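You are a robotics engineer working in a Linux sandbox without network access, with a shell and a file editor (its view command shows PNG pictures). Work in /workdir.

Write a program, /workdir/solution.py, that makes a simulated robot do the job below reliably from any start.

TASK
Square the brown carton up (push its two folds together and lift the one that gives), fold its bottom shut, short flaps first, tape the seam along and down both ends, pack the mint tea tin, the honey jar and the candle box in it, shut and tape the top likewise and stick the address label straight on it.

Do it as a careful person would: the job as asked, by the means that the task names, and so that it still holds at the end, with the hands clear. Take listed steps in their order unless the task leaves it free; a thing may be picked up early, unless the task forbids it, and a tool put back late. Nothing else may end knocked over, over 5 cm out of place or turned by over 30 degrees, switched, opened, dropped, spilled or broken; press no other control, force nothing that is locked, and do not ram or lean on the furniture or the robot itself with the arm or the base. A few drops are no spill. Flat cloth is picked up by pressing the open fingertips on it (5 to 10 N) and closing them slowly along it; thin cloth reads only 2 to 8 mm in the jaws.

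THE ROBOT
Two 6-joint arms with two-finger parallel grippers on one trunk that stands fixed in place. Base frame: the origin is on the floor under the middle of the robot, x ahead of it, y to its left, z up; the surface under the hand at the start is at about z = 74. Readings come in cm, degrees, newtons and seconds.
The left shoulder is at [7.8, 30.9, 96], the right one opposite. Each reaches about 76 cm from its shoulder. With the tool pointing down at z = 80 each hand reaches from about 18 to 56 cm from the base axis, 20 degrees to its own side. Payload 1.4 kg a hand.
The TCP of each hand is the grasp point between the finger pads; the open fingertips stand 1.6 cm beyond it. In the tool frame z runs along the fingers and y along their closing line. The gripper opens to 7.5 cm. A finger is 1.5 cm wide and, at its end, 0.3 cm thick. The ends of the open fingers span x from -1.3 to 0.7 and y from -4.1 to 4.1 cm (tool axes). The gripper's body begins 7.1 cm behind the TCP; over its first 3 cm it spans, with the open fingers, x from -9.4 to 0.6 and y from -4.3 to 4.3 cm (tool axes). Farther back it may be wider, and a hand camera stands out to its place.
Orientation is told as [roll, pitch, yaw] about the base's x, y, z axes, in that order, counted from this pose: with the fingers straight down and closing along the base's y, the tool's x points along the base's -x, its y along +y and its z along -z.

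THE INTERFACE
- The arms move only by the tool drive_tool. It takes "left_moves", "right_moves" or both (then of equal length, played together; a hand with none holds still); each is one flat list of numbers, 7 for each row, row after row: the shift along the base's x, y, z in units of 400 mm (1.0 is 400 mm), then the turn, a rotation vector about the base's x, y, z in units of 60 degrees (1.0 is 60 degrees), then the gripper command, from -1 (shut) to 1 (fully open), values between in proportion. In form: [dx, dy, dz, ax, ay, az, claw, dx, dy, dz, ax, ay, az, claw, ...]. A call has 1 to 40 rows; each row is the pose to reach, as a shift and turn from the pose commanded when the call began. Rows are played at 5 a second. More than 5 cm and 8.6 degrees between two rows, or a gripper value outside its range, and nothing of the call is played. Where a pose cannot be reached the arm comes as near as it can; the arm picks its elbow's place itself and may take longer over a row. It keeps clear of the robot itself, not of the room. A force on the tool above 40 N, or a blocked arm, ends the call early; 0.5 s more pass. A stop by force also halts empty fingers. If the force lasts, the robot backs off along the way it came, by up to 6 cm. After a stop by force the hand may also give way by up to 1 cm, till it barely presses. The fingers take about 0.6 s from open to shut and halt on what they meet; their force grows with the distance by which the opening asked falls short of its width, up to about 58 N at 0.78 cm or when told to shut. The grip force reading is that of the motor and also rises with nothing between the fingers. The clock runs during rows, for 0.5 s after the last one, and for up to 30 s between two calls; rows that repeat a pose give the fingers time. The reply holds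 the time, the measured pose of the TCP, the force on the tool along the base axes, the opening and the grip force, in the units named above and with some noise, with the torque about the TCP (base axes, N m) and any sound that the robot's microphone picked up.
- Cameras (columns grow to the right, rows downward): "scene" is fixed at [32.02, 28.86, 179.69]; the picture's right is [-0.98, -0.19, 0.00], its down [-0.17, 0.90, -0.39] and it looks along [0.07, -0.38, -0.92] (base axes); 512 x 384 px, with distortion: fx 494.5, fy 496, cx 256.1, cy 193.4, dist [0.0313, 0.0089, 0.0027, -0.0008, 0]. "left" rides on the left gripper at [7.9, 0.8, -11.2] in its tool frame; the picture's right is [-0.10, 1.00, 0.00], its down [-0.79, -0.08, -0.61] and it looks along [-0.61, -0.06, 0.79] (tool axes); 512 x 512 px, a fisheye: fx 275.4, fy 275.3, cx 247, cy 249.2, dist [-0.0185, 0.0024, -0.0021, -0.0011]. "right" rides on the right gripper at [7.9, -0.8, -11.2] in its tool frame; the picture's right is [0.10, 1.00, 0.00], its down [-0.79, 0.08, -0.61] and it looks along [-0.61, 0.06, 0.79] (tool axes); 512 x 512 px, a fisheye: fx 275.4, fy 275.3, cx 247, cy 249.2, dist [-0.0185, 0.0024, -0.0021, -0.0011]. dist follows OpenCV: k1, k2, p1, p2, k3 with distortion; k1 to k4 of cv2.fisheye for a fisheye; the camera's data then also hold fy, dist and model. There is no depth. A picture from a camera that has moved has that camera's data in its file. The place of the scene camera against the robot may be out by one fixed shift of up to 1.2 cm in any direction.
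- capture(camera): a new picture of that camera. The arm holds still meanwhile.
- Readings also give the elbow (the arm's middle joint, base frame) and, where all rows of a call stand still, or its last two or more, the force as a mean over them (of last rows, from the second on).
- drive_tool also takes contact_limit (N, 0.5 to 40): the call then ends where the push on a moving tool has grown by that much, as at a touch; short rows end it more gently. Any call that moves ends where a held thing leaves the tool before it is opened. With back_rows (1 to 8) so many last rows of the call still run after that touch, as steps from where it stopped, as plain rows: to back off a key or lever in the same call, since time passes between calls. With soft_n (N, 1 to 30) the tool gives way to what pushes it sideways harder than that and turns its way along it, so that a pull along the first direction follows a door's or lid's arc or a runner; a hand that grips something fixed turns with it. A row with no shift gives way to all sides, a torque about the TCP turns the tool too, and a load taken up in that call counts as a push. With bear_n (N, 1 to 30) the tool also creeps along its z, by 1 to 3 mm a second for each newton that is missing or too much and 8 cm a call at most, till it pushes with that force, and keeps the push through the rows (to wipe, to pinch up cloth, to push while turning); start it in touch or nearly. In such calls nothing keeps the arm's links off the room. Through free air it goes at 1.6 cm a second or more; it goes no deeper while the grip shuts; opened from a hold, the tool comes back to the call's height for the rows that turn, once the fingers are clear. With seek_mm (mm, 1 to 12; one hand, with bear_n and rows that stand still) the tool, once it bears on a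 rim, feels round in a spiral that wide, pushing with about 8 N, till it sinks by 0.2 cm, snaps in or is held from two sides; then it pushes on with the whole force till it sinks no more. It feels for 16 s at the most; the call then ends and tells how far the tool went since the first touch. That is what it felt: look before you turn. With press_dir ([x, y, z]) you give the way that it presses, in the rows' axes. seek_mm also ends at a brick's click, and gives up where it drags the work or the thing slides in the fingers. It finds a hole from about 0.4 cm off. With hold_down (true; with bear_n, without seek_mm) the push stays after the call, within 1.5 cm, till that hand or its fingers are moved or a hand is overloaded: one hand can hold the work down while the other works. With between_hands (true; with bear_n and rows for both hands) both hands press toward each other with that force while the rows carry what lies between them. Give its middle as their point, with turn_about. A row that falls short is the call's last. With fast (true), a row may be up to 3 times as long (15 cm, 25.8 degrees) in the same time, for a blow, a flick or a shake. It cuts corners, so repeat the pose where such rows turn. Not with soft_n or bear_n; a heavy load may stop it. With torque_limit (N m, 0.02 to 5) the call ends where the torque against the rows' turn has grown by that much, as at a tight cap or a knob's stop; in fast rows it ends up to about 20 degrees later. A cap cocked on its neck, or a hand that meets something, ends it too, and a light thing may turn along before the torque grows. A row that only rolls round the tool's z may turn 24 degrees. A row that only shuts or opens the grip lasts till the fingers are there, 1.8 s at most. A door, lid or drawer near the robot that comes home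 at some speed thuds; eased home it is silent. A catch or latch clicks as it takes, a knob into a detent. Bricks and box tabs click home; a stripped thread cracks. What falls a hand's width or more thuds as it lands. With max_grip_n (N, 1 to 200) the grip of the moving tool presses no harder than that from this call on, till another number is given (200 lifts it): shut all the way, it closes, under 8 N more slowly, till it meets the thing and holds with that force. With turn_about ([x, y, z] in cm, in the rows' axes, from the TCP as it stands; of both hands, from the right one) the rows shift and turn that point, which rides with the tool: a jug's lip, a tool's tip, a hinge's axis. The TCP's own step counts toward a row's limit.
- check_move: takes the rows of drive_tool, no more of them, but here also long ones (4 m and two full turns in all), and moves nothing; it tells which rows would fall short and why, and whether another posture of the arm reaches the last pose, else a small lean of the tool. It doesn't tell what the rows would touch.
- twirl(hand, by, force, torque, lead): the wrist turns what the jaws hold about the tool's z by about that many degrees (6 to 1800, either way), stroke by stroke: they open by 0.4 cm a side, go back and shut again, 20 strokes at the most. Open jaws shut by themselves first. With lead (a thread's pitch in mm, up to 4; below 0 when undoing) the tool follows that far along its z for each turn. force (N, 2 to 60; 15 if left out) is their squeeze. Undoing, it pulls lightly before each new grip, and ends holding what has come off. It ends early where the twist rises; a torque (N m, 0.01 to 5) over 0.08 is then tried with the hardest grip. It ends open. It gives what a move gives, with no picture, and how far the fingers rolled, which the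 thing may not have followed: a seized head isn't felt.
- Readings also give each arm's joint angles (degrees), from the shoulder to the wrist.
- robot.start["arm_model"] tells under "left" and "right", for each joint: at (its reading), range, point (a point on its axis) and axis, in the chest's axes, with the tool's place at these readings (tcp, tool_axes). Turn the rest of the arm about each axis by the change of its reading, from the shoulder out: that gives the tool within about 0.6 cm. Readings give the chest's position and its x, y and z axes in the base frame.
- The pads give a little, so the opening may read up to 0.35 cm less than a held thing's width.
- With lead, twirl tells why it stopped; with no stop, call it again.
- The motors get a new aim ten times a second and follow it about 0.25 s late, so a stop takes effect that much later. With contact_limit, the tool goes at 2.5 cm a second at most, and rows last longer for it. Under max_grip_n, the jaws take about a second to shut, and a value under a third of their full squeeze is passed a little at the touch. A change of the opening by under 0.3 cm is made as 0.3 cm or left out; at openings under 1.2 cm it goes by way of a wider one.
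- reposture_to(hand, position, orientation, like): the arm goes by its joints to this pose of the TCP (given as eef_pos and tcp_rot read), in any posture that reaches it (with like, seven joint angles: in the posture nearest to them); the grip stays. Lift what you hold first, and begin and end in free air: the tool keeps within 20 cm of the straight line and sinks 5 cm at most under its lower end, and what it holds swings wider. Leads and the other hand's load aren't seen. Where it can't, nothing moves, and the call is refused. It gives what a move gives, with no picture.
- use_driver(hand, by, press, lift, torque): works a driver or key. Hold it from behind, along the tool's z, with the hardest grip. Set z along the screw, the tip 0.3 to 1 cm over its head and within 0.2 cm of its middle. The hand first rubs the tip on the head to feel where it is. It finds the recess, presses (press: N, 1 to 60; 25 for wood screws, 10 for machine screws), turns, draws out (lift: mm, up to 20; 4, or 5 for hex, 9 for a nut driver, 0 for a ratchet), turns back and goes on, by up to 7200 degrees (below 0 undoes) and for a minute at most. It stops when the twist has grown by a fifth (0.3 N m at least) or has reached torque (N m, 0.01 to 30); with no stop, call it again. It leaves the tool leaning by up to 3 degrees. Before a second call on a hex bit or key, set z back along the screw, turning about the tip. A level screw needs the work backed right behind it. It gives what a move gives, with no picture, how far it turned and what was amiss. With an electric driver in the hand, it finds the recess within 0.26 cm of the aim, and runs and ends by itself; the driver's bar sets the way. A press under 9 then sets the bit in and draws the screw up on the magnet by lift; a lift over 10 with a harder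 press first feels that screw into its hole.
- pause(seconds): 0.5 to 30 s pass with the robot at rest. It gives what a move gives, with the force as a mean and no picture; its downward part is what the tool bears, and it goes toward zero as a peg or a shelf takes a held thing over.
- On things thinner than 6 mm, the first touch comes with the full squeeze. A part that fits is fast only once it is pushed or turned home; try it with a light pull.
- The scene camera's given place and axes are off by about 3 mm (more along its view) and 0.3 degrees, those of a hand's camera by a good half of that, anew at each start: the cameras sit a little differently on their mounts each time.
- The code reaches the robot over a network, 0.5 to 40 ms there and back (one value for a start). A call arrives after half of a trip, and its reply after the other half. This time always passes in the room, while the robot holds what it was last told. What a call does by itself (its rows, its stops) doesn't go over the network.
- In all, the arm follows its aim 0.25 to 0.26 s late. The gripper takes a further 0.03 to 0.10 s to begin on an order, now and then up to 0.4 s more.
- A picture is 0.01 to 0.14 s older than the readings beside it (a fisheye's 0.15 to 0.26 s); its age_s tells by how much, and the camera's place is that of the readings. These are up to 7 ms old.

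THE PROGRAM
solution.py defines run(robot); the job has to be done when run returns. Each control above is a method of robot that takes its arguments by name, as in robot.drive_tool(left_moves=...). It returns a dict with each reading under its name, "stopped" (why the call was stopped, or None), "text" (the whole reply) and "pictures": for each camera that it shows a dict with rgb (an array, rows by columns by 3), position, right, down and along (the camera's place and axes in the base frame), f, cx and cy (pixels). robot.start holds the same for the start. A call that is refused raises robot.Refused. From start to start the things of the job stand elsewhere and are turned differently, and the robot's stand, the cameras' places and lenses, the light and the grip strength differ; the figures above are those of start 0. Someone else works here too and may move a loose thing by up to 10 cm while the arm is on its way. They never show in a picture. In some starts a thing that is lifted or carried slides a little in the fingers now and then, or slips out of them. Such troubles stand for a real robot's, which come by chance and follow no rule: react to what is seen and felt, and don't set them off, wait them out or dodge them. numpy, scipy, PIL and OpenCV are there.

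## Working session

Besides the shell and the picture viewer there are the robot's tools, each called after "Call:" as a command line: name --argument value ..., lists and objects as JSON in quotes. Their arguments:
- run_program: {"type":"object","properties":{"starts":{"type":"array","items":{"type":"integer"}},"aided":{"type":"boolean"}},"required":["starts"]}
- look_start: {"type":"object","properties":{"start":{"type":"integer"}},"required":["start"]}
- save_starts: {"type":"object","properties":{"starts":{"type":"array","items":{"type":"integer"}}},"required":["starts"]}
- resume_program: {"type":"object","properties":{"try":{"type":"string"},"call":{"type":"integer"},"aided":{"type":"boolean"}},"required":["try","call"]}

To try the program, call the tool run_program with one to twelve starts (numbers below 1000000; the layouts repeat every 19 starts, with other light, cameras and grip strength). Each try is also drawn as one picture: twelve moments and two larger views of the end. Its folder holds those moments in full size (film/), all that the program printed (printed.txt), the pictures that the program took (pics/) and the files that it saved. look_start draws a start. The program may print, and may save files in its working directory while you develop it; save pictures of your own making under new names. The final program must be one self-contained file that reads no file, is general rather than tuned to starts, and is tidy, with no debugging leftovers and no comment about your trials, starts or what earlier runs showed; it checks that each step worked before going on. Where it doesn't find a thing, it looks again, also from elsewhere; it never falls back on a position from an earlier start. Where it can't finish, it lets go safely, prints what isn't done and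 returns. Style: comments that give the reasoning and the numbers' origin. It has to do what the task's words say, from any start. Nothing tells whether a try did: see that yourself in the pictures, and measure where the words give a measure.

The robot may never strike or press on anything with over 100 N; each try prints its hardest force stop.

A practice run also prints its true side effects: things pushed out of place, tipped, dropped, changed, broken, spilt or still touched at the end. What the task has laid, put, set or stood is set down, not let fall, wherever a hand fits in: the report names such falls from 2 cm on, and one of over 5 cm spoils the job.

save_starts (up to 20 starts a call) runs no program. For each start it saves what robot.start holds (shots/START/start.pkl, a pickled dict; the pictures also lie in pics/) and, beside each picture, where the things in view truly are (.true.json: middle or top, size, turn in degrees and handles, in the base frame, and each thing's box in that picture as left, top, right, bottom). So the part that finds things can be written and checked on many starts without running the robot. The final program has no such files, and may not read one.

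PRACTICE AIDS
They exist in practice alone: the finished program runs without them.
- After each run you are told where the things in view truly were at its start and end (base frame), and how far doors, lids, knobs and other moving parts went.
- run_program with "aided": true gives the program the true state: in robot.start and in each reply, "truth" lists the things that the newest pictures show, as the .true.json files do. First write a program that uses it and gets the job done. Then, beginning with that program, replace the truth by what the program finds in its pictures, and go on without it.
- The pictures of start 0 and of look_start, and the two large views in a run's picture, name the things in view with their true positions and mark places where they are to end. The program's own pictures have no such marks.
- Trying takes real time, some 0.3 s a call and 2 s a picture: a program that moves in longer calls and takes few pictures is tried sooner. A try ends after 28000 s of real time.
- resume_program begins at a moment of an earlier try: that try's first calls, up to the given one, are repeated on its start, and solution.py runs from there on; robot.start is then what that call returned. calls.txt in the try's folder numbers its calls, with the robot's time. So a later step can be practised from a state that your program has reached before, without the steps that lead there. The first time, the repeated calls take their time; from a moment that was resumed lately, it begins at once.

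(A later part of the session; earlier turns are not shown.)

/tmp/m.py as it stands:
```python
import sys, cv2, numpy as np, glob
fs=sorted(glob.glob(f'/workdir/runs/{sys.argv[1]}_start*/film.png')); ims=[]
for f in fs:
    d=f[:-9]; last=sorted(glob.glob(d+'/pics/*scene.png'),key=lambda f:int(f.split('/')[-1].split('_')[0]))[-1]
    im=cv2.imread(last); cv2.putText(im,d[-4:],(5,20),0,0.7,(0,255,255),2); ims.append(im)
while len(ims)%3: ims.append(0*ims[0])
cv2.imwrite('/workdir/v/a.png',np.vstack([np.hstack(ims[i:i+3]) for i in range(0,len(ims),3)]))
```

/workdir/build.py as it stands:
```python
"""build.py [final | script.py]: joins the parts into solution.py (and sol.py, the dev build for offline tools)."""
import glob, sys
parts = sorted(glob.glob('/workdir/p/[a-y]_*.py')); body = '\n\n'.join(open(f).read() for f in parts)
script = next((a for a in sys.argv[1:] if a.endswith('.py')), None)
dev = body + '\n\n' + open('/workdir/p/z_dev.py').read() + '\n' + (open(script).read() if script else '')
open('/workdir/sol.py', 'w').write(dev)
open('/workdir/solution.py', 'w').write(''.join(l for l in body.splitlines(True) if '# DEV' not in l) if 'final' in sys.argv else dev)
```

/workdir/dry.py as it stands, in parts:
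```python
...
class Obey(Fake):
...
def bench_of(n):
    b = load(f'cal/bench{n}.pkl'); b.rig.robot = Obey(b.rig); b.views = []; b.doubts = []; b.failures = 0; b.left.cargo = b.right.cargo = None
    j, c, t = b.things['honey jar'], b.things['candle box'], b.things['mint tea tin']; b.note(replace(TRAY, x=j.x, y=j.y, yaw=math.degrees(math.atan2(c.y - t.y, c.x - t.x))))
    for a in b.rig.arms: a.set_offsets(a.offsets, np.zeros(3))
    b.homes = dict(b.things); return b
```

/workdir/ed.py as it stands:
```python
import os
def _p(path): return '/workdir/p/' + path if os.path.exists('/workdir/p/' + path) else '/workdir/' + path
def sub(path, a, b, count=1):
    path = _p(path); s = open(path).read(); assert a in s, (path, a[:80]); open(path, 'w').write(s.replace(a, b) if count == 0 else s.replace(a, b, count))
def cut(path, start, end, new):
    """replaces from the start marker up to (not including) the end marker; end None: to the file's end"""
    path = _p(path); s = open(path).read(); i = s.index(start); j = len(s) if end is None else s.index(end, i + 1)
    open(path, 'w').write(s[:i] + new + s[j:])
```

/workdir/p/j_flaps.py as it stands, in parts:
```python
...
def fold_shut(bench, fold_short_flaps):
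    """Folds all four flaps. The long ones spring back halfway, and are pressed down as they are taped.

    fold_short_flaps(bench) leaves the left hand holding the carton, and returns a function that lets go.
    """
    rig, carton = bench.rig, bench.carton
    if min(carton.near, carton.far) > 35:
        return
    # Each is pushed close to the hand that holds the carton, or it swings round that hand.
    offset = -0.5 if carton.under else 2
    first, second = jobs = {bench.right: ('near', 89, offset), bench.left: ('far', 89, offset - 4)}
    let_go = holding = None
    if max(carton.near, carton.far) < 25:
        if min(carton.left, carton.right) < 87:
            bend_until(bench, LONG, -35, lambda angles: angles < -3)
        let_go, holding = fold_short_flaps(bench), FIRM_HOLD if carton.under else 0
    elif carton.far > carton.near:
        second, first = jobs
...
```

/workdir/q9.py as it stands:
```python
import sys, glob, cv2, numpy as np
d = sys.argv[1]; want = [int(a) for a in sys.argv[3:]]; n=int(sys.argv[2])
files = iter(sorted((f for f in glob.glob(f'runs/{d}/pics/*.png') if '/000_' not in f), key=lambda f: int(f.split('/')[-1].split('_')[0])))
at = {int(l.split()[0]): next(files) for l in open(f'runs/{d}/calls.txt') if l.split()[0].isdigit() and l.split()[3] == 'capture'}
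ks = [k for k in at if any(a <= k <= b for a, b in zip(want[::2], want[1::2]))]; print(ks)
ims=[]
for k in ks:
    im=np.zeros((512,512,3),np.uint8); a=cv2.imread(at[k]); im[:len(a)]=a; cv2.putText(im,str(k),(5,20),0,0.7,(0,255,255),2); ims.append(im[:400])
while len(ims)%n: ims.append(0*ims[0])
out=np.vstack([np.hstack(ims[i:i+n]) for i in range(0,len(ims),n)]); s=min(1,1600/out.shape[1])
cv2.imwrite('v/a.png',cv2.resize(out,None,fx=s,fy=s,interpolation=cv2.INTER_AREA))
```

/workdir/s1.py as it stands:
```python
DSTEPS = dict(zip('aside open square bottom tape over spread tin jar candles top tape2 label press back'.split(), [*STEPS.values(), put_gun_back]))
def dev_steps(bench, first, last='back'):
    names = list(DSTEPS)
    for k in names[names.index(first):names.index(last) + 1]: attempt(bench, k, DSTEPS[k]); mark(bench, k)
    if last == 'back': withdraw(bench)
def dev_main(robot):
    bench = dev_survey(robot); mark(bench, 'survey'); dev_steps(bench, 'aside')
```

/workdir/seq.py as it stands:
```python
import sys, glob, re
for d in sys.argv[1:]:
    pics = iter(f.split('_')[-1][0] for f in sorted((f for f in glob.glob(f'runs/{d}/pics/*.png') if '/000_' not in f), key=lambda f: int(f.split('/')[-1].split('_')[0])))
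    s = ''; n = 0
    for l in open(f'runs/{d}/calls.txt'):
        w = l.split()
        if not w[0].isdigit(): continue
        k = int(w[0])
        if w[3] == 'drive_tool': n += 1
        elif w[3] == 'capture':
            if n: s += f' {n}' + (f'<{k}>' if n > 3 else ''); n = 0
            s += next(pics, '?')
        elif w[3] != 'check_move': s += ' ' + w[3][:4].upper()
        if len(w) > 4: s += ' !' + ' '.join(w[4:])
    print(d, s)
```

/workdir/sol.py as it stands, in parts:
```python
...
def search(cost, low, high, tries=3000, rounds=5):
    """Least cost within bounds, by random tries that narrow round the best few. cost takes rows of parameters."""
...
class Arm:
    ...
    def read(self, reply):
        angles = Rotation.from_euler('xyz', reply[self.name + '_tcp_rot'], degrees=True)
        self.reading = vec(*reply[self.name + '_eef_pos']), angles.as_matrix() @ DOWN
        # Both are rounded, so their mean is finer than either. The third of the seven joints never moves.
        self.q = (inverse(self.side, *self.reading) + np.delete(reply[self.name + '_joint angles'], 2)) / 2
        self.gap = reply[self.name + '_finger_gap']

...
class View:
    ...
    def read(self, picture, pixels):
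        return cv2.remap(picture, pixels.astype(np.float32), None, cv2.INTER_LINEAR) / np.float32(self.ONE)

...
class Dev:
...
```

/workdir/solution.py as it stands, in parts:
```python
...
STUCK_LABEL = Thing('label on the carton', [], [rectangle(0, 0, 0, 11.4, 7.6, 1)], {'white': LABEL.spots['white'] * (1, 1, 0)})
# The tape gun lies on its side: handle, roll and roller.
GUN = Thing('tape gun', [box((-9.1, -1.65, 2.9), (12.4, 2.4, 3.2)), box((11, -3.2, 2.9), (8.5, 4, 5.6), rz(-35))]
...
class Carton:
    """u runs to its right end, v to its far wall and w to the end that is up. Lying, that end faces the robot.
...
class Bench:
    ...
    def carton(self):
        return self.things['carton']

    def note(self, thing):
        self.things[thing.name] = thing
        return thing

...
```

```bash
cd /workdir && python3 /tmp/m.py 151 && python3 seq.py 151_start4037 151_start4041 | fold -w 200
```

```text
151_start4037  2s 1l 1l 1l 1l 1l 1l 1l 1l 1l 1l 1l 1l 1l 1l 1l 1l 2r 1r 1r 1r 1r 1r 1r 1r 1r 1r 1r 1r 1r 1r 1r 1r 2l 1l 2r 1r 2rs 13<152>rs 3rls PAUS 17<198>l 1rs 3rs 8<227>l 1rs 3lrs PAUS 17<276>l 1r
s PAUS 38<358>l 1rs 3ls 32<435>ls PAUS 27<492>l 1rs 3rs 10<525>lls 6<540>l 55<651>rs 4<661>l 1l 1r 2rs 14<702>l 1rs 3rs 10<735>l 1rs 24<788>l 1rs 3ls 10<821>l 1rs PAUS 25<877>l 1rs 2rs 9<906>rs 7<922>
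rs 2rs 9<948>rs 7<964>rs 2ls 10<992>ls 7<1008>ls 1l 1rs PAUS 45<1108>rs 25<1160>ls 31<1224>l 1rs 1l 1rs 3lrs 17<1279>l 1rs PAUS 24<1333>r 1ls PAUS 27<1393>rs 25<1445>ls PAUS 28<1504>l 1rs 2lrs 19<1554
>l 1rs 2rs 10<1585>lls 6<1600>l 60<1721>rs 4<1731>l 1l 1r 1l 1rs 2ls 2ls 15<1787>ls 3rs 8<1813>rs 1rs 14<1847>rs
151_start4041  2s 1l 1l 1l 1l 1l 1l 1l 1l 1l 1l 1l 1l 1l 1l 1l 1l 2r 1r 1r 1r 1r 1r 1r 1r 1r 1r 1r 1r 1r 1r 1r 1r 2l 1l 2r 1r 2rs 15<156>rs 3rls PAUS 17<202>l 1rs 3rs 8<231>l 1rs 3lrs PAUS 17<280>l 1r
s PAUS 38<362>l 1rs 3ls 33<441>ls PAUS 29<502>l 1rs 2rs 10<533>lls 4<544>l 58<661>rs 4<671>l 1l 1r 3rs 12<710>l 1rs 3rs 10<743>l 1rs 23<794>l 1rs 3ls 10<827>l 1rs PAUS 22<877>l 1rs PAUS 20<923>l 1rs 2
ls 8<950>ls 7<966>ls 2ls 11<996>ls 7<1012>ls 2ls 11<1042>ls 7<1058>ls 1l 1rs 2lrs 15<1104>l 1rs PAUS 43<1196>rs 26<1250>ls PAUS 30<1313>l 1rs 2lrs 14<1353>l 1rs 3rs 10<1386>lls 6<1401>l 54<1510>rs 4<1
520>l 1l 1r 1l 1rs 2ls 2ls 15<1576>ls 3rs 8<1602>rs 1rs 14<1636>rs
```

View /workdir/v/a.png

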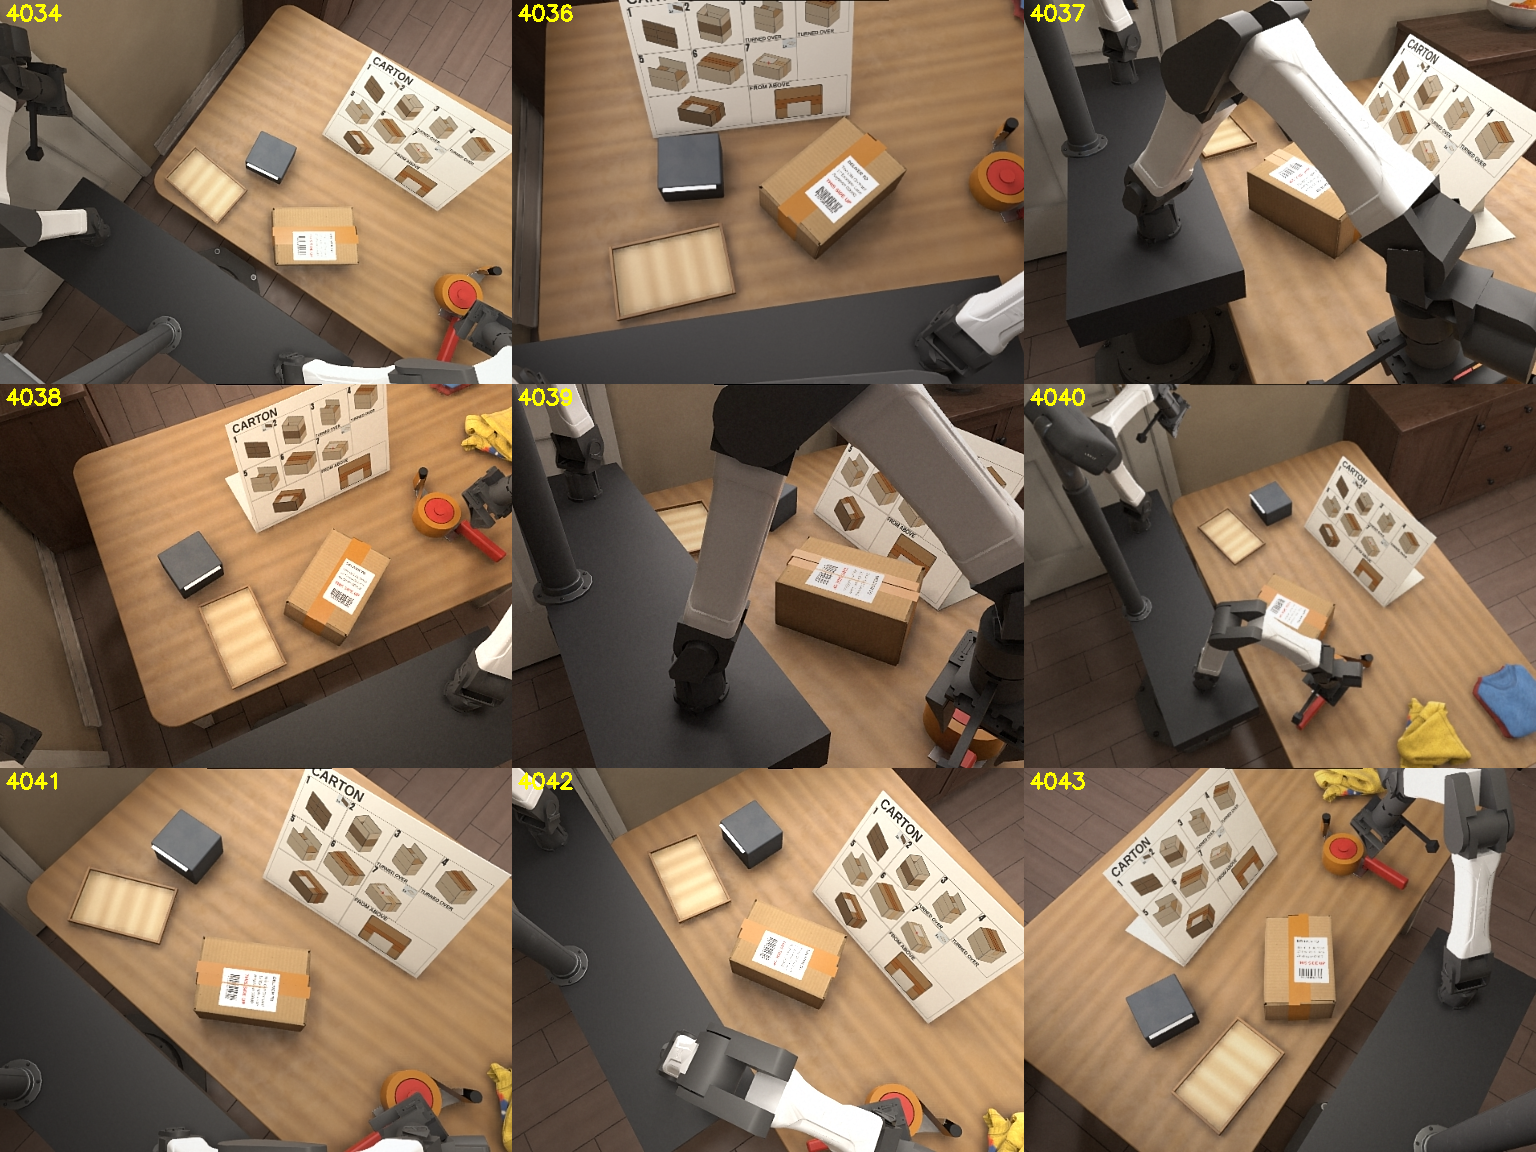

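```bash
cd /workdir && cmp solution.py final_151.py && cat > /tmp/ends.py <<'EOF'
import sys, glob, cv2, numpy as np
rows=[]
for d in sorted(glob.glob(f'/workdir/runs/{sys.argv[1]}_start*')):
    files = iter(sorted((f for f in glob.glob(d+'/pics/*.png') if '/000_' not in f), key=lambda f: int(f.split('/')[-1].split('_')[0])))
    at=[(int(l.split()[0]), next(files)) for l in open(d+'/calls.txt') if l.split()[0].isdigit() and l.split()[3]=='capture']
    s=''.join(f.split('_')[-1][0] for _,f in at)
    import re
    hits=[m.end() for m in re.finditer('llslrslllr'.replace('lllr','llr'), s)]
    ims=[]
    for h in (hits[:1]+hits[-1:] if len(hits)<3 else hits[-2:]):
        for k,f in at[h-3:h]:
            im=cv2.resize(cv2.imread(f)[0:300,70:430],(260,216),interpolation=cv2.INTER_AREA); cv2.putText(im,f'{d[-4:]} {k}',(3,14),0,0.5,(0,255,255),1); ims.append(im)
    while len(ims)<6: ims.append(np.zeros((216,260,3),np.uint8))
    rows.append(np.hstack(ims)); print(d[-4:], len(hits))
cv2.imwrite('/workdir/v/a.png', np.vstack(rows))
EOF
python3 /tmp/ends.py 151; grep -n "def check_tape" -A32 p/k_tape.py
```

```text
4034 2
4036 2
4037 2
4038 2
4039 2
4040 2
4041 2
4042 2
4043 2
241:def check_tape(bench):
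242-    """Looks at the carton from above and from both ends. The tape is deeper in colour than the card beside it, or glares."""
243-    carton, space = replace(bench.carton, near=90, far=90), bench.space()
244-    park(bench.rig, bench.right, space)
245-    # The right camera cannot get round to face its end, and looks from the near side.
246-    looks = (bench.left, 3, (0, 0, 1), 30), (bench.left, -8, (-1.2, 0, 1), 30), (bench.right, 9, (1.3, -0.8, 0.8), 26)
247-    views = [View(bench.view(arm, carton.at(u, 0, 3), space, carton.R @ way, far), bench.rig) for arm, u, way, far in looks]
248-    carton = locate(views, carton, 6, 20, bench.others('carton'))[0]
249-    parts = (('left end', LEFT_END, np.linspace(-3, -1.5, 4)), ('right end', RIGHT_END, np.linspace(1.5, 3, 4)),
250-             ('seam', SEAM, np.arange(-10, 11)))
251-    parts = (('L', LEFT_END, np.arange(-4, 4, 0.5)), ('R', RIGHT_END, np.arange(4, -4, -0.5)), *parts)  # DEV
252-    for name, face, spots in parts:
253-        points = carton.at() + np.array([[face.point(along) + v * Y for v in (-4.5, -0.8, 0.8, 4.5)] for along in spots]) @ carton.R.T
254-        seen = np.array([view.sees(points.reshape(-1, 3), []).reshape(-1, 4).min(1) for view in views])
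255-        # Seen edge on, a face cannot be told from what lies behind it.
256-        seen *= [unit(points[:, 1] - view.camera.p) @ carton.R @ face.inward > 0.15 for view in views]
257-        tints = np.array([view.read(view.tint, view.camera.project(points)) for view in views])
258-        shows = (((tints[:, :, [1, 2]] - tints[:, :, [0, 3]]) @ [(0, 0.7), (1, 0), (1, 0)]).min(2).max(2) * seen).max(0)
259-        print('  TAPE', name, ' '.join('%d' % v for v in 100 * shows), seen.mean(1))  # DEV
260-        if len(name) == 1: continue  # DEV
261-        if (shows < 0.1).sum() > 1:
262-            raise Trouble(f"the carton's {name} is not taped")
263-    bench.note(replace(carton, taped=True))
```

View /workdir/v/a.png

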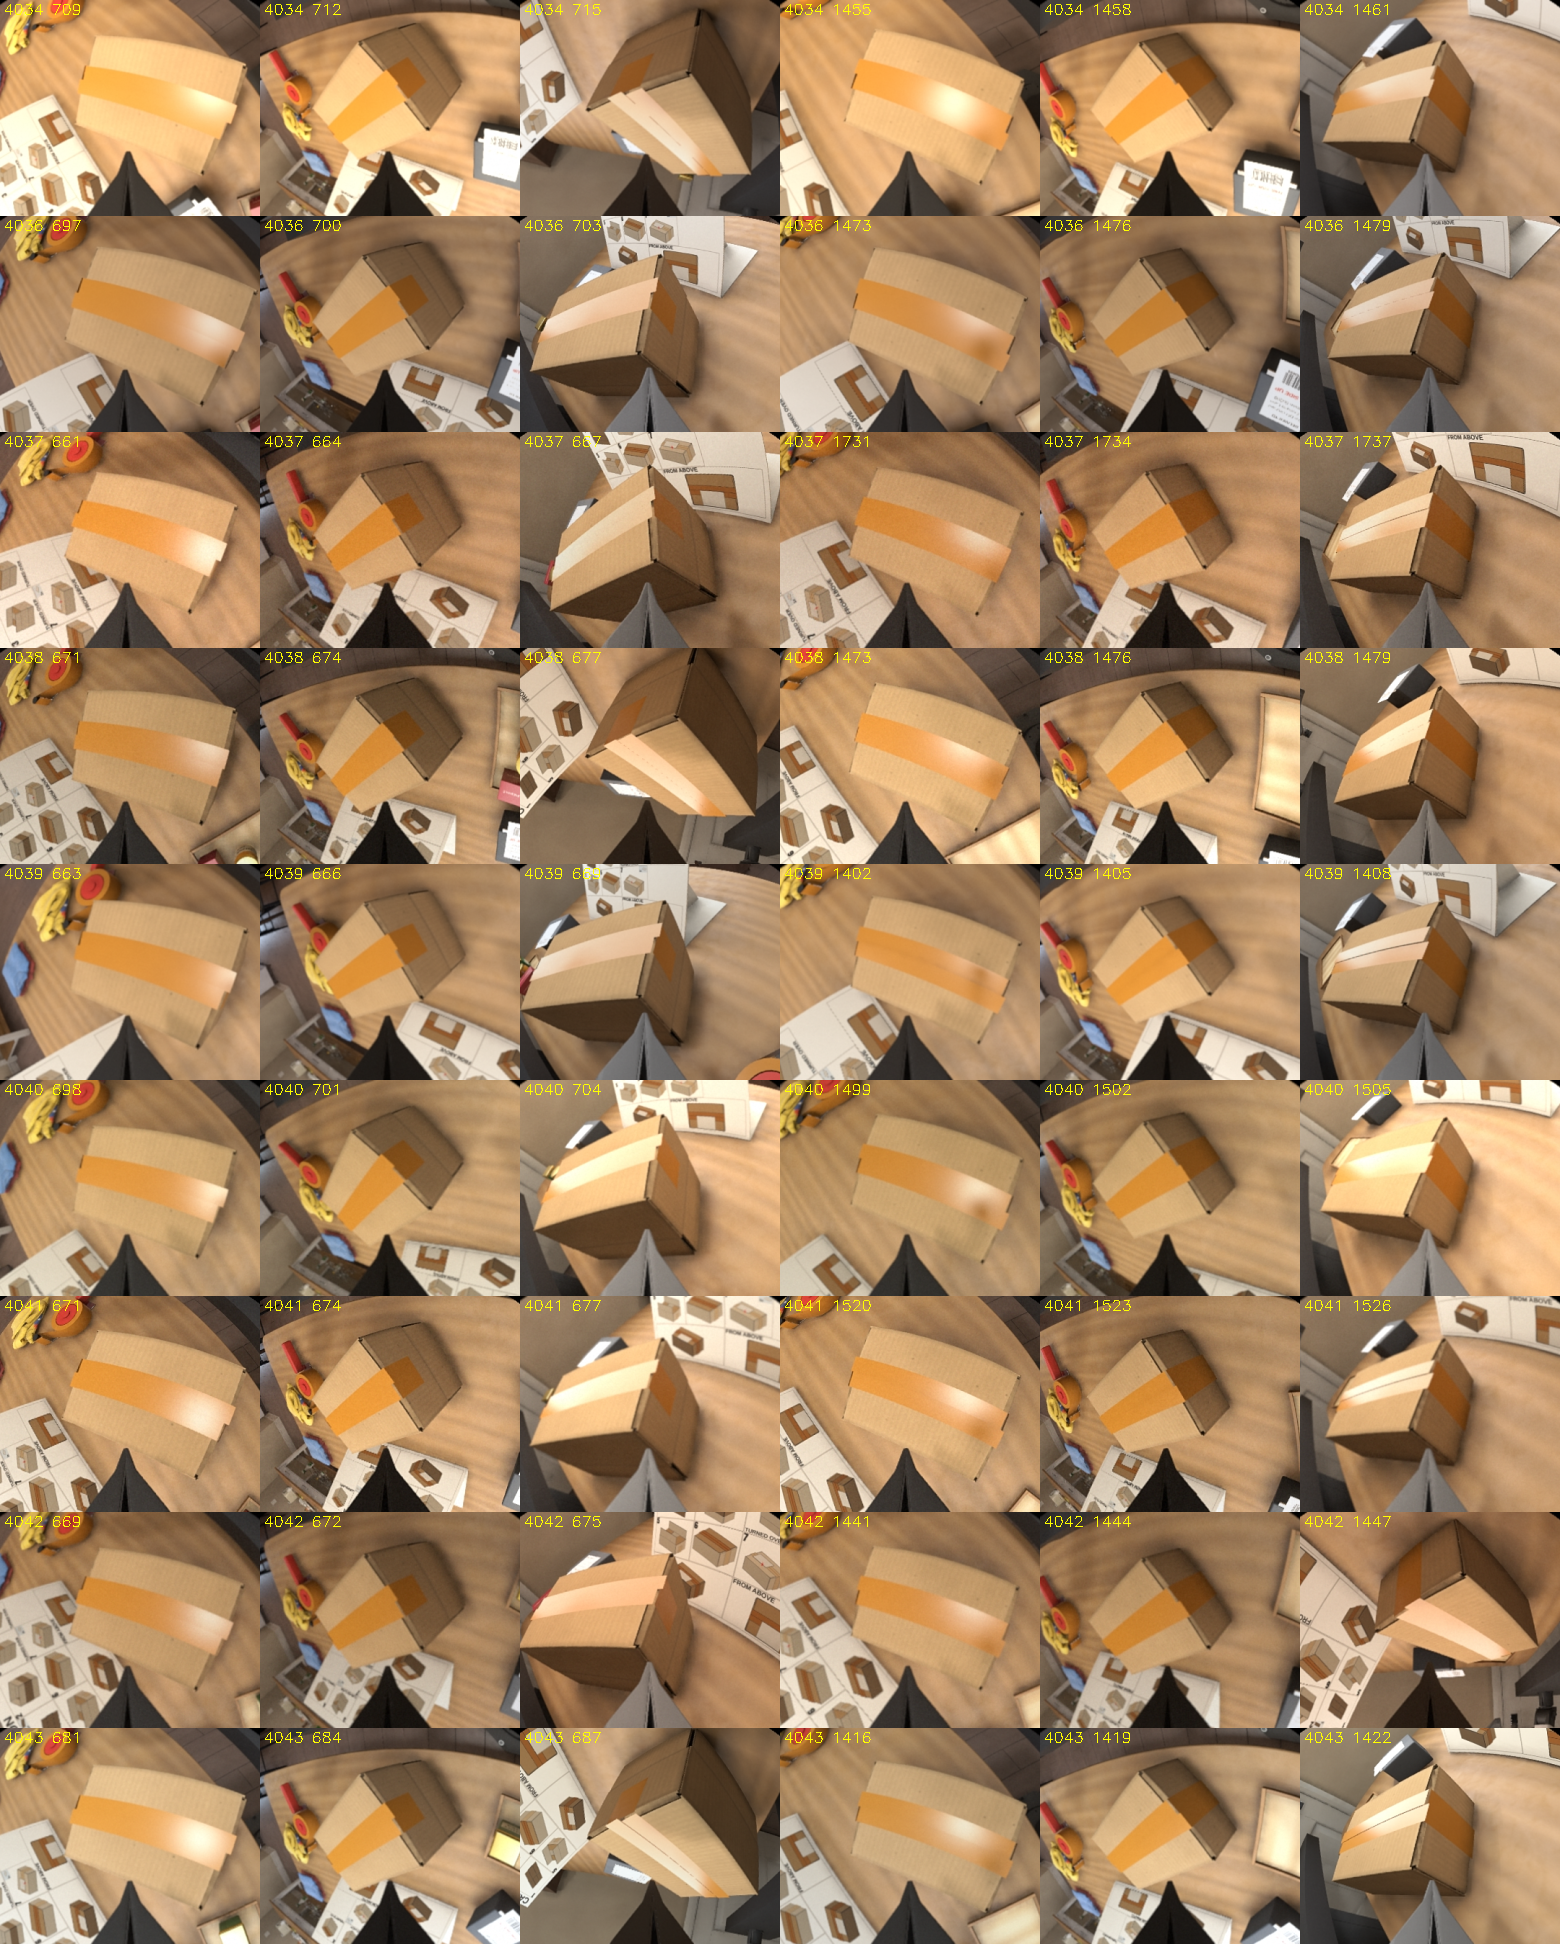

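```bash
cd /workdir && python3 q9.py 151_start4037 4 735 792 1108 1235
```

```text
[735, 738, 739, 788, 791, 792, 1108, 1109, 1160, 1161, 1224, 1227, 1228, 1231, 1234, 1235]
```

View /workdir/v/a.png

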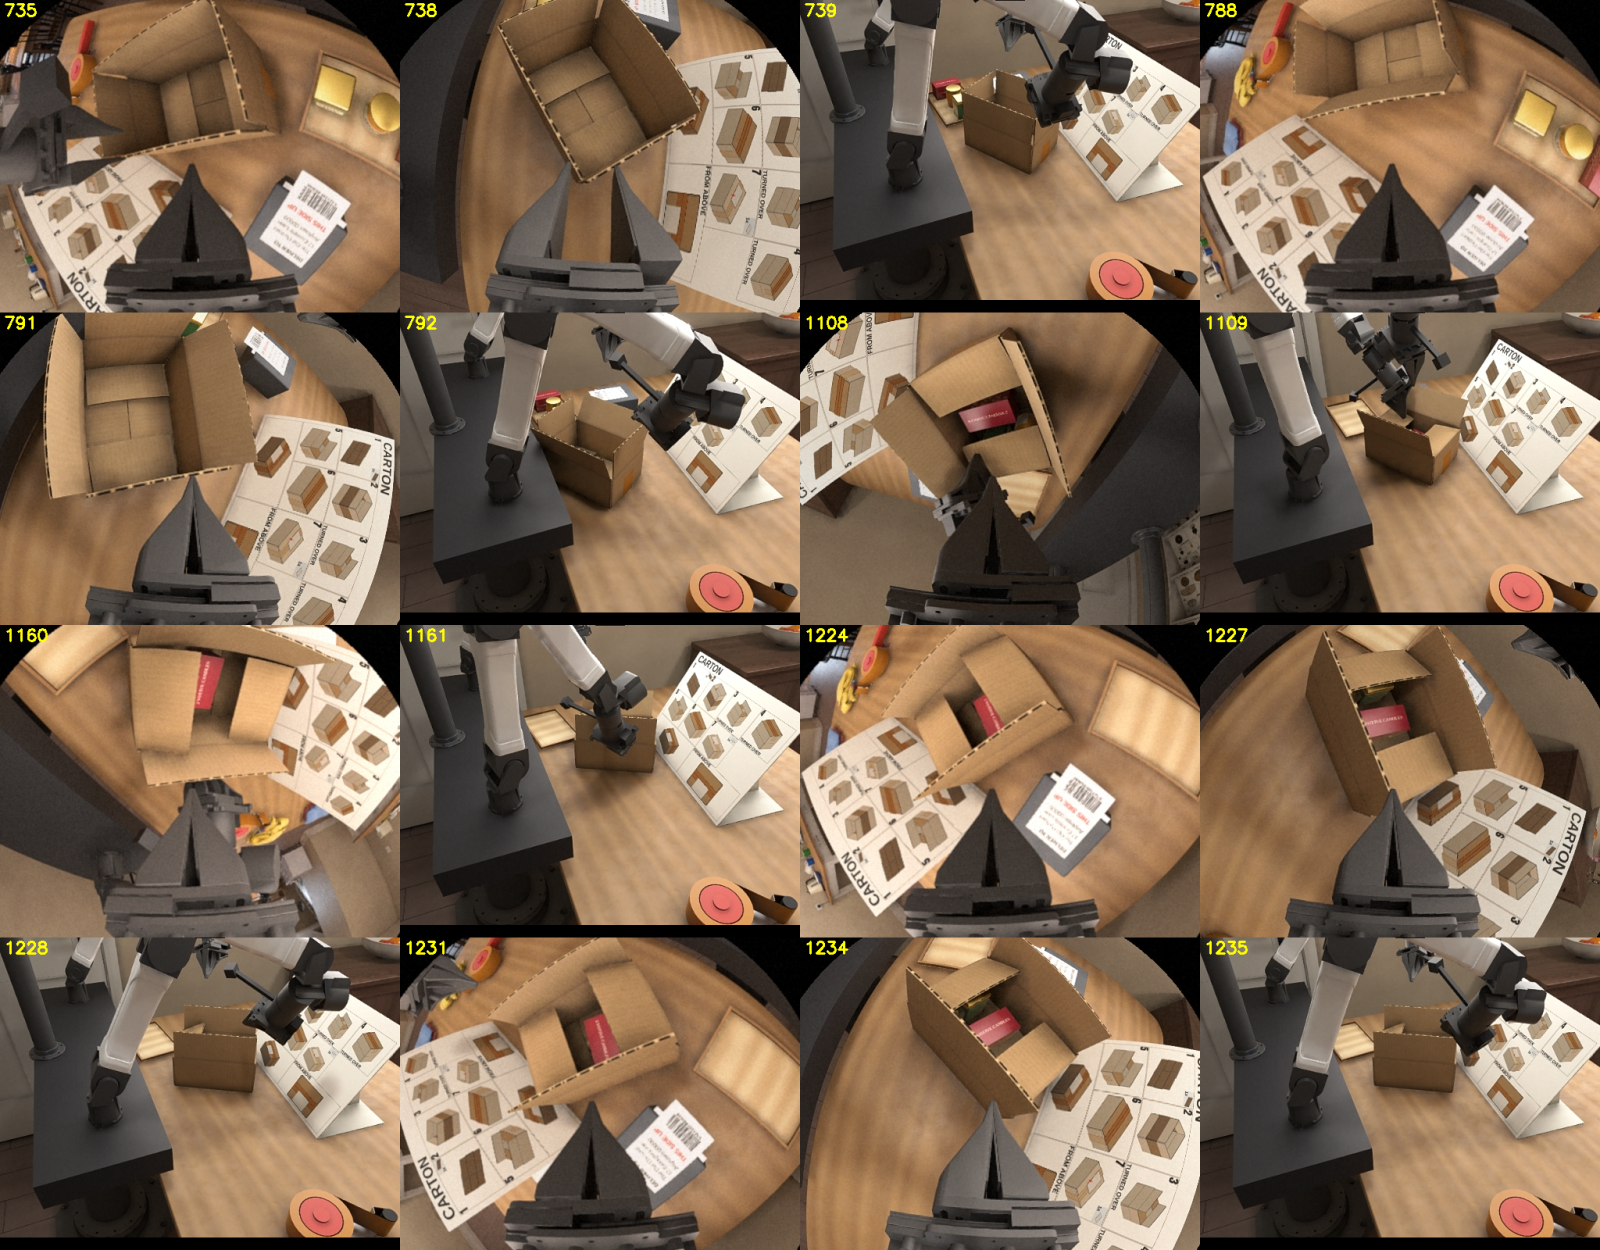

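```bash
cd /workdir && python3 - <<'EOF'
import glob,re
import numpy as np
def section(d):
    L=open(d+'/out.txt',errors='ignore').read().splitlines()
    i=next((i for i,l in enumerate(L) if l.startswith('MARK candles')),None)
    if i is None: return None
    j=next((j for j in range(i,len(L)) if L[j].startswith('  FLAPS right')),None)
    if j is None: return None
    k=next((k for k in range(j+3,len(L)) if L[k].startswith(('  tips left','  LOOK','  !!'))),len(L))
    return L[j-1:k]
for l in section('runs/150_start4030'): print(l[:190])
for d in sorted(glob.glob('runs/1[345]*_start*')):
    try: S=section(d)
    except FileNotFoundError: continue
    if not S: continue
    ys=[int(m[1]) for l in S for m in [re.search(r' y(-?\d+) t',l)] if m]
    fz=[int(m[1]) for l in S for m in [re.search(r'\| l .*? F \S+ \S+ (-?\d+)',l)] if m]
    lt=[int(m[1]) for l in S for m in [re.search(r'lt=(-?\d+)',l)] if m]
    rt=[int(m[1]) for l in S for m in [re.search(r'rt=(-?\d+)',l)] if m]
    bt=[int(m[1]) for l in S for m in [re.search(r'Bt=(-?\d+)',l)] if m]
    c=[l.split()[3] for l in S if l.startswith('  tips')]
    if ys and fz: print(d[5:], 'turn', ys[-1]-ys[0], 'Fz', int(np.median(fz)), min(fz), 'lt', lt[:1], 'rt', rt[:1], 'near', bt[:1], bt[-1:], c)
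EOF
```

```text
  LOOK carton 36.8 -12.9 -56.3 skew 93 moved 0.1 -0.1 -1.4 score 0.50 err 0.1 -0.0 0.0 -1.3
  FLAPS right 94 (0.71) | true rb=96 lt=105 ft=-36 rt=98 Bt=-36 th=88 42.9 -8.1 79.0 y-55 t90
  tips right cost 5 [[0.33, 0.37, -0.87], [0.33, 0.37, -0.87]]
[1152] r 24.0 -20.8 92.2 e -0.2 -0.1 -0.0 F 3 1 2 | rb=96 lt=105 ft=-36 Bt=-36 rt=98 th=88 42.9 -8.1 79.0 y-55 t90
[1154] r 24.8 -21.2 90.1 e 0.0 -0.1 0.1 F 1 -0 3 | rb=96 lt=105 Bt=-36 ft=-36 rt=98 th=88 42.9 -8.1 79.0 y-55 t90
[1156] r 25.6 -20.3 87.9 e -0.2 -0.0 -0.0 F -0 -2 2 | l 37.5 -5.7 82.8 e -0.0 0.1 -0.4 F 2 -2 10 | rb=96 lt=105 Bt=-36 ft=-36 rt=98 th=88 42.9 -8.1 79.0 y-55 t90
[1158] r 26.2 -19.9 88.4 e 0.1 0.0 0.0 F 2 -1 -0 | l 37.5 -5.7 82.8 e -0.0 0.1 -0.4 F 2 -1 10 | rb=96 Bt=-36 lt=105 ft=-36 rt=98 th=88 42.9 -8.1 79.0 y-55 t90
[1160] r 26.8 -19.5 88.8 e -0.0 -0.1 -0.1 F 0 -2 2 | l 37.5 -5.7 82.8 e -0.0 0.1 -0.4 F 1 -2 10 | rb=96 Bt=-34 lt=105 ft=-36 rt=98 th=88 42.9 -8.1 79.0 y-55 t90
[1162] r 27.4 -19.1 89.0 e -0.0 -0.0 -0.0 F 1 -0 2 | l 37.5 -5.7 82.8 e -0.1 0.1 -0.4 F 1 -3 10 | rb=96 Bt=-28 lt=105 ft=-36 rt=98 th=88 42.9 -8.1 79.0 y-55 t90
[1164] r 28.0 -18.6 89.2 e -0.1 -0.1 0.1 F -1 -3 1 | l 37.5 -5.7 82.8 e -0.2 -0.0 -0.4 F 2 -1 10 | rb=96 Bt=-22 lt=105 ft=-36 rt=98 th=88 42.9 -8.1 79.0 y-55 t90
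[1166] r 28.6 -18.3 89.3 e 0.1 -0.0 -0.0 F -3 -1 3 | l 37.5 -5.7 82.8 e -0.3 -0.1 -0.4 F 2 -2 10 | rb=96 Bt=-15 lt=105 ft=-36 rt=98 th=88 42.9 -8.1 79.0 y-55 t90
[1168] r 29.2 -17.9 89.5 e 0.1 0.0 -0.0 F -5 -3 -2 | l 37.5 -5.7 82.8 e -0.4 -0.2 -0.4 F 3 -1 9 | rb=96 Bt=-9 lt=105 ft=-36 rt=98 th=88 42.9 -8.1 79.0 y-55 t90
[1170] r 29.7 -17.5 89.7 e 0.1 -0.0 -0.1 F -5 -4 -2 | l 37.5 -5.7 82.8 e -1.2 -0.8 -0.4 F 3 -4 10 | rb=96 Bt=-3 lt=105 ft=-36 rt=98 th=88 42.9 -8.1 79.0 y-55 t90
[1172] r 30.3 -17.1 89.7 e 0.1 -0.0 0.1 F -6 -4 -2 | l 37.5 -5.7 82.8 e -1.6 -1.1 -0.4 F 2 -2 11 | rb=96 lt=105 Bt=4 ft=-36 rt=98 th=88 42.9 -8.1 79.0 y-55 t90
[1174] r 30.9 -16.7 89.7 e 0.6 0.1 0.5 F -4 -1 -0 | l 37.5 -5.7 82.8 e -1.9 -1.4 -0.4 F 1 -1 10 | rb=96 lt=105 Bt=13 ft=-36 rt=98 th=88 42.9 -8.1 79.0 y-55 t90
[1176] r 31.5 -16.4 89.6 e 0.2 0.2 0.2 F -5 -4 -1 | l 37.5 -5.7 82.8 e -2.0 -1.4 -0.4 F 2 -1 10 | rb=96 lt=105 Bt=17 ft=-36 rt=98 th=88 42.9 -8.1 79.0 y-55 t90
[1178] r 32.0 -16.0 89.4 e -0.3 -0.0 -0.2 F -5 -3 0 | l 37.5 -5.7 82.8 e -2.0 -1.4 -0.4 F 1 -1 10 | rb=96 Bt=20 lt=105 ft=-36 rt=98 th=88 42.9 -8.1 79.0 y-55 t90
[1180] r 32.6 -15.6 89.1 e -0.6 -0.1 -0.4 F -7 -2 -1 | l 37.5 -5.7 82.8 e -2.0 -1.4 -0.4 F 2 -2 10 | rb=96 Bt=25 lt=105 ft=-36 rt=98 th=88 42.9 -8.1 79.0 y-55 t90
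[1182] r 33.1 -15.3 88.7 e -0.6 -0.2 -0.3 F -7 -4 2 | l 37.5 -5.7 82.8 e -2.0 -1.4 -0.4 F 4 -3 11 | rb=96 Bt=32 lt=105 ft=-36 rt=98 th=88 42.9 -8.1 79.0 y-55 t90
[1184] r 33.5 -15.0 88.3 e -0.6 -0.1 -0.4 F -7 -4 4 | l 37.5 -5.7 82.8 e -2.0 -1.4 -0.4 F 3 -2 10 | Bt=40 lt=105 ft=-36 rt=98 th=88 42.9 -8.1 79.0 y-55 t90
[1186] r 34.0 -14.7 87.8 e -0.5 -0.0 -0.5 F -7 -4 2 | l 37.5 -5.7 82.8 e -1.8 -1.2 -0.4 F 2 -2 12 | Bt=49 lt=105 ft=-36 rt=98 th=88 42.9 -8.1 79.0 y-55 t90
[1188] r 34.3 -14.4 87.3 e 0.0 0.0 -0.0 F -7 -5 3 | l 37.5 -5.7 82.8 e -1.7 -1.1 -0.4 F 2 -3 10 | Bt=50 lt=105 ft=-36 rt=98 th=88 43.2 -7.1 79.0 y-51 t90
[1190] r 34.7 -14.2 86.7 e -0.0 0.1 0.0 F -7 -4 4 | l 37.5 -5.7 82.8 e -1.4 -0.9 -0.4 F 2 -2 10 | Bt=58 lt=105 ft=-36 rt=98 th=88 43.2 -7.1 79.0 y-51 t90
[1192] r 34.9 -14.1 86.1 e -0.0 0.1 0.0 F -8 -2 4 | l 37.5 -5.7 82.8 e -1.3 -0.7 -0.4 F 0 -2 9 | Bt=66 lt=105 ft=-36 rt=98 th=88 43.2 -7.1 79.0 y-51 t90
[1194] r 35.1 -13.9 85.4 e -0.0 0.1 -0.0 F -7 -4 4 | l 37.5 -5.7 82.8 e -1.0 -0.5 -0.5 F 1 -1 10 | Bt=75 lt=105 rt=98 ft=-36 th=88 43.2 -7.1 79.0 y-51 t90
[1196] r 35.2 -13.8 84.8 e -0.0 0.1 0.0 F -5 -3 5 | l 37.5 -5.7 82.8 e -0.9 -0.5 -0.4 F 1 -3 9 | rb=96 Bt=82 lt=105 rt=98 ft=-36 th=88 43.2 -7.1 79.0 y-51 t90
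[1198] r 35.3 -13.8 84.3 e -0.0 0.1 0.1 F -6 -1 5 | l 37.5 -5.7 82.8 e -0.9 -0.5 -0.4 F 0 -3 9 | rb=96 Bt=87 lt=105 rt=98 ft=-36 th=88 43.2 -7.1 79.0 y-51 t90
[1200] r 35.3 -13.8 84.3 e -0.1 -0.0 -0.3 F -4 0 8 | rb=96 Bt=90 lt=105 rt=98 ft=-36 th=88 43.2 -7.1 79.0 y-51 t90
[1202] l 35.7 -3.0 86.6 e -0.2 -0.5 -0.1 F 2 -4 -1 | rb=96 Bt=90 lt=90 rt=98 ft=-36 th=88 43.2 -7.1 79.0 y-51 t90
[1204] l 31.6 -2.9 99.1 e 0.2 0.1 -0.0 F 3 -4 1 | rb=96 Bt=90 lt=90 rt=98 ft=-36 th=88 43.2 -7.1 79.0 y-51 t90
130_start1005 turn 0 Fz 13 12 lt [106] rt [97] near [-33] [90] ['3']
130_start1006 turn 0 Fz 15 13 lt [105] rt [93] near [-28] [85] ['4']
130_start1007 turn 0 Fz 13 12 lt [107] rt [97] near [-35] [90] ['4']
130_start1008 turn 8 Fz 18 16 lt [104] rt [81] near [-43] [90] ['3']
130_start1009 turn 0 Fz 13 12 lt [106] rt [96] near [-34] [90] ['6']
130_start1015 turn 0 Fz 13 12 lt [104] rt [102] near [-38] [91] ['4']
130_start1018 turn 0 Fz 19 18 lt [106] rt [72] near [-35] [-35] ['5']
130_start1019 turn 0 Fz 13 12 lt [104] rt [96] near [-32] [89] ['4']
132_start2009 turn 4 Fz 13 12 lt [106] rt [98] near [-34] [90] ['4']
133_start3003 turn 6 Fz 13 13 lt [106] rt [98] near [-36] [90] ['6']
133_start3004 turn 0 Fz 16 15 lt [105] rt [90] near [-36] [90] ['5']
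133_start3012 turn 1 Fz 14 13 lt [106] rt [96] near [-33] [90] ['4']
133_start3016 turn 1 Fz 14 13 lt [105] rt [94] near [-29] [90] ['4']
133_start3017 turn 0 Fz 14 14 lt [106] rt [93] near [-38] [-11] ['4']
133_start3018 turn 0 Fz 14 14 lt [105] rt [92] near [-35] [90] ['5']
136_start3020 turn 1 Fz 9 8 lt [104] rt [95] near [-30] [88] ['6']
136_start3025 turn 2 Fz 12 11 lt [103] rt [98] near [-35] [90] ['4']
136_start3027 turn 0 Fz 10 9 lt [104] rt [98] near [-38] [90] ['4']
136_start3029 turn 0 Fz 10 9 lt [105] rt [96] near [-39] [90] ['4']
136_start3032 turn 0 Fz 10 9 lt [105] rt [97] near [-36] [90] ['4']
136_start3033 turn 1 Fz 10 10 lt [104] rt [96] near [-29] [90] ['4']
136_start3039 turn 7 Fz 10 10 lt [105] rt [96] near [-30] [77] ['4']
138_start3020 turn 0 Fz 10 8 lt [103] rt [95] near [-28] [88] ['4']
138_start3024 turn 0 Fz 13 12 lt [103] rt [96] near [-32] [90] ['5']
138_start3026 turn 6 Fz 12 12 lt [103] rt [97] near [-33] [90] ['4']
138_start3028 turn 5 Fz 10 8 lt [105] rt [97] near [-31] [90] ['5']
138_start3030 turn 0 Fz 8 7 lt [105] rt [100] near [-21] [90] ['6']
138_start3034 turn 0 Fz 8 7 lt [106] rt [98] near [-34] [90] ['4']
138_start3038 turn 0 Fz 13 12 lt [107] rt [99] near [-31] [90] ['3']
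141_start3040 turn 0 Fz 10 8 lt [105] rt [99] near [-35] [90] ['3']
141_start3042 turn 1 Fz 9 7 lt [106] rt [97] near [-34] [90] ['4']
141_start3048 turn 0 Fz 10 9 lt [106] rt [98] near [-36] [90] ['3']
141_start3052 turn 0 Fz 8 7 lt [106] rt [98] near [-31] [90] ['4']
141_start3056 turn 0 Fz 5 4 lt [105] rt [98] near [-33] [90] ['6']
141_start3058 turn 0 Fz 11 10 lt [103] rt [97] near [-30] [90] ['4']
141_start3077 turn 1 Fz 8 7 lt [105] rt [98] near [-34] [90] ['4']
150_start4017 turn 0 Fz 13 12 lt [103] rt [94] near [-38] [90] ['4']
150_start4019 turn 4 Fz 9 8 lt [106] rt [98] near [-41] [90] ['4']
150_start4026 turn 0 Fz 14 12 lt [106] rt [99] near [-42] [90] ['5']
150_start4030 turn 4 Fz 10 9 lt [105] rt [98] near [-36] [90] ['5']
```

```bash
cd /workdir && cat > /tmp/e.py <<'EOF'
import sys; sys.path.insert(0, '/workdir')
from ed import *
sub('j_flaps.py', "offset = -0.5 if carton.under else 2", "offset = TOP_OFF if carton.under else 2")
EOF
python3 /tmp/e.py && python3 build.py s1.py && cp final_151.py solution.py && cp p_bak_151/j_flaps.py p/j_flaps.py && cat > t7.py <<'EOF'
from dry import *
import copy, re, traceback
sol.View = lambda *a: None; Dev.pics.append(Dev); sol.flaps_text = lambda: ''; sol.flap_angle = lambda v, c, n, a, b: (getattr(c, n), 1); Obey.pause = lambda s, **k: None
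cases = [(2, 36.5, -12.8, -55), (8, 37.7, -22.4, -60), (9, 35.5, -20, -62), (10, 38, -21.5, -52), (17, 35, -11, -50), (14, 35.5, -23, -57)]
for n, x, y, yaw in cases[int(sys.argv[1])::2]:
    s = f'{n}:'
    for off in (-0.5, -2.5, -3.5):
        sol.TOP_OFF = off; b = bench_of(n); out = io.StringIO()
        b.note(replace(b.things['tape gun'], y=-62))
        b.note(Carton(x, y, yaw, left=-33, right=-33, near=-35, far=-35, under=90))
        with contextlib.redirect_stdout(out):
            try: sol.fold_shut(b, sol.fold_short_top_flaps)
            except Trouble as e: print('!!', e)
        L = out.getvalue().splitlines()
        s += f'\n   {off}: ' + ' '.join(l.split()[1][0] + l.split()[3] if l.startswith('  tips') else l for l in L if l.startswith(('  tips', '!!'))) + ' ' + ' '.join(l[l.index('['):] for l in [l for l in L if l.startswith('  tips')][2:5:2])
    print(s, flush=True)
EOF
(python3 t7.py 0 > /tmp/a0.txt 2>&1 & python3 t7.py 1 > /tmp/a1.txt 2>&1; wait); cat /tmp/a0.txt /tmp/a1.txt
```

```text
2:
   -0.5: l9 r14 l9 r14 r4 l3 [[0.51, -0.39, -0.77], [0.51, -0.39, -0.77]] [[0.46, 0.2, -0.87], [0.46, 0.2, -0.87]]
   -2.5: l9 r14 l9 r14 r5 l3 [[0.51, -0.39, -0.77], [0.51, -0.39, -0.77]] [[0.46, 0.2, -0.87], [0.46, 0.2, -0.87]]
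   -3.5: l9 r14 l9 r14 r7 l3 [[0.51, -0.39, -0.77], [0.51, -0.39, -0.77]] [[0.33, 0.37, -0.87], [0.33, 0.37, -0.87]]
9:
   -0.5: l9 r31 l11 r18 r6 l5 [[0.51, -0.39, -0.77], [0.51, -0.39, -0.77]] [[0.15, 0.48, -0.87], [0.33, 0.37, -0.87]]
   -2.5: l9 r31 l11 r18 r12 l4 [[0.51, -0.39, -0.77], [0.51, -0.39, -0.77]] [[0.33, 0.37, -0.87], [0.33, 0.37, -0.87]]
   -3.5: l9 r31 l11 r18 r22 l3 [[0.51, -0.39, -0.77], [0.51, -0.39, -0.77]] [[0.33, 0.37, -0.87], [0.35, 0.54, -0.77]]
17:
   -0.5: l7 r20 l7 r20 r5 l2 [[0.16, -0.75, -0.64], [0.16, -0.62, -0.77]] [[0.33, 0.37, -0.87], [0.33, 0.37, -0.87]]
   -2.5: l7 r20 l7 r20 r11 l2 [[0.16, -0.75, -0.64], [0.16, -0.62, -0.77]] [[0.1, 0.86, -0.5], [0.0, 0.94, -0.34]]
   -3.5: l7 r20 l7 r20 r28 l2 [[0.16, -0.75, -0.64], [0.16, -0.62, -0.77]] [[0.16, 0.75, -0.64], [0.0, 0.94, -0.34]]
8:
   -0.5: l9 r14 l9 r14 r4 l4 [[0.65, -0.4, -0.64], [0.51, -0.39, -0.77]] [[0.46, 0.2, -0.87], [0.46, 0.2, -0.87]]
   -2.5: l9 r14 l9 r14 r4 l4 [[0.65, -0.4, -0.64], [0.51, -0.39, -0.77]] [[0.46, 0.2, -0.87], [0.46, 0.2, -0.87]]
   -3.5: l9 r14 l9 r14 r5 l4 [[0.65, -0.4, -0.64], [0.51, -0.39, -0.77]] [[0.46, 0.2, -0.87], [0.46, 0.2, -0.87]]
10:
   -0.5: l9 r34 l8 r34 r3 l3 [[0.16, -0.75, -0.64], [0.16, -0.62, -0.77]] [[0.33, 0.37, -0.87], [0.33, 0.37, -0.87]]
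   -2.5: l9 r34 l8 r34 r8 l3 [[0.16, -0.75, -0.64], [0.16, -0.62, -0.77]] [[0.33, 0.37, -0.87], [0.33, 0.37, -0.87]]
   -3.5: l9 r34 l8 r34 r18 l3 [[0.16, -0.75, -0.64], [0.16, -0.62, -0.77]] [[0.35, 0.54, -0.77], [0.21, 0.92, -0.34]]
14:
   -0.5: l8 r17 l8 r17 r5 l3 [[0.65, -0.4, -0.64], [0.51, -0.39, -0.77]] [[0.33, 0.37, -0.87], [0.33, 0.37, -0.87]]
   -2.5: l8 r17 l8 r17 r5 l3 [[0.65, -0.4, -0.64], [0.51, -0.39, -0.77]] [[0.33, 0.37, -0.87], [0.33, 0.37, -0.87]]
   -3.5: l8 r17 l8 r17 r8 l3 [[0.65, -0.4, -0.64], [0.51, -0.39, -0.77]] [[0.28, 0.2, -0.94], [0.33, 0.37, -0.87]]
```

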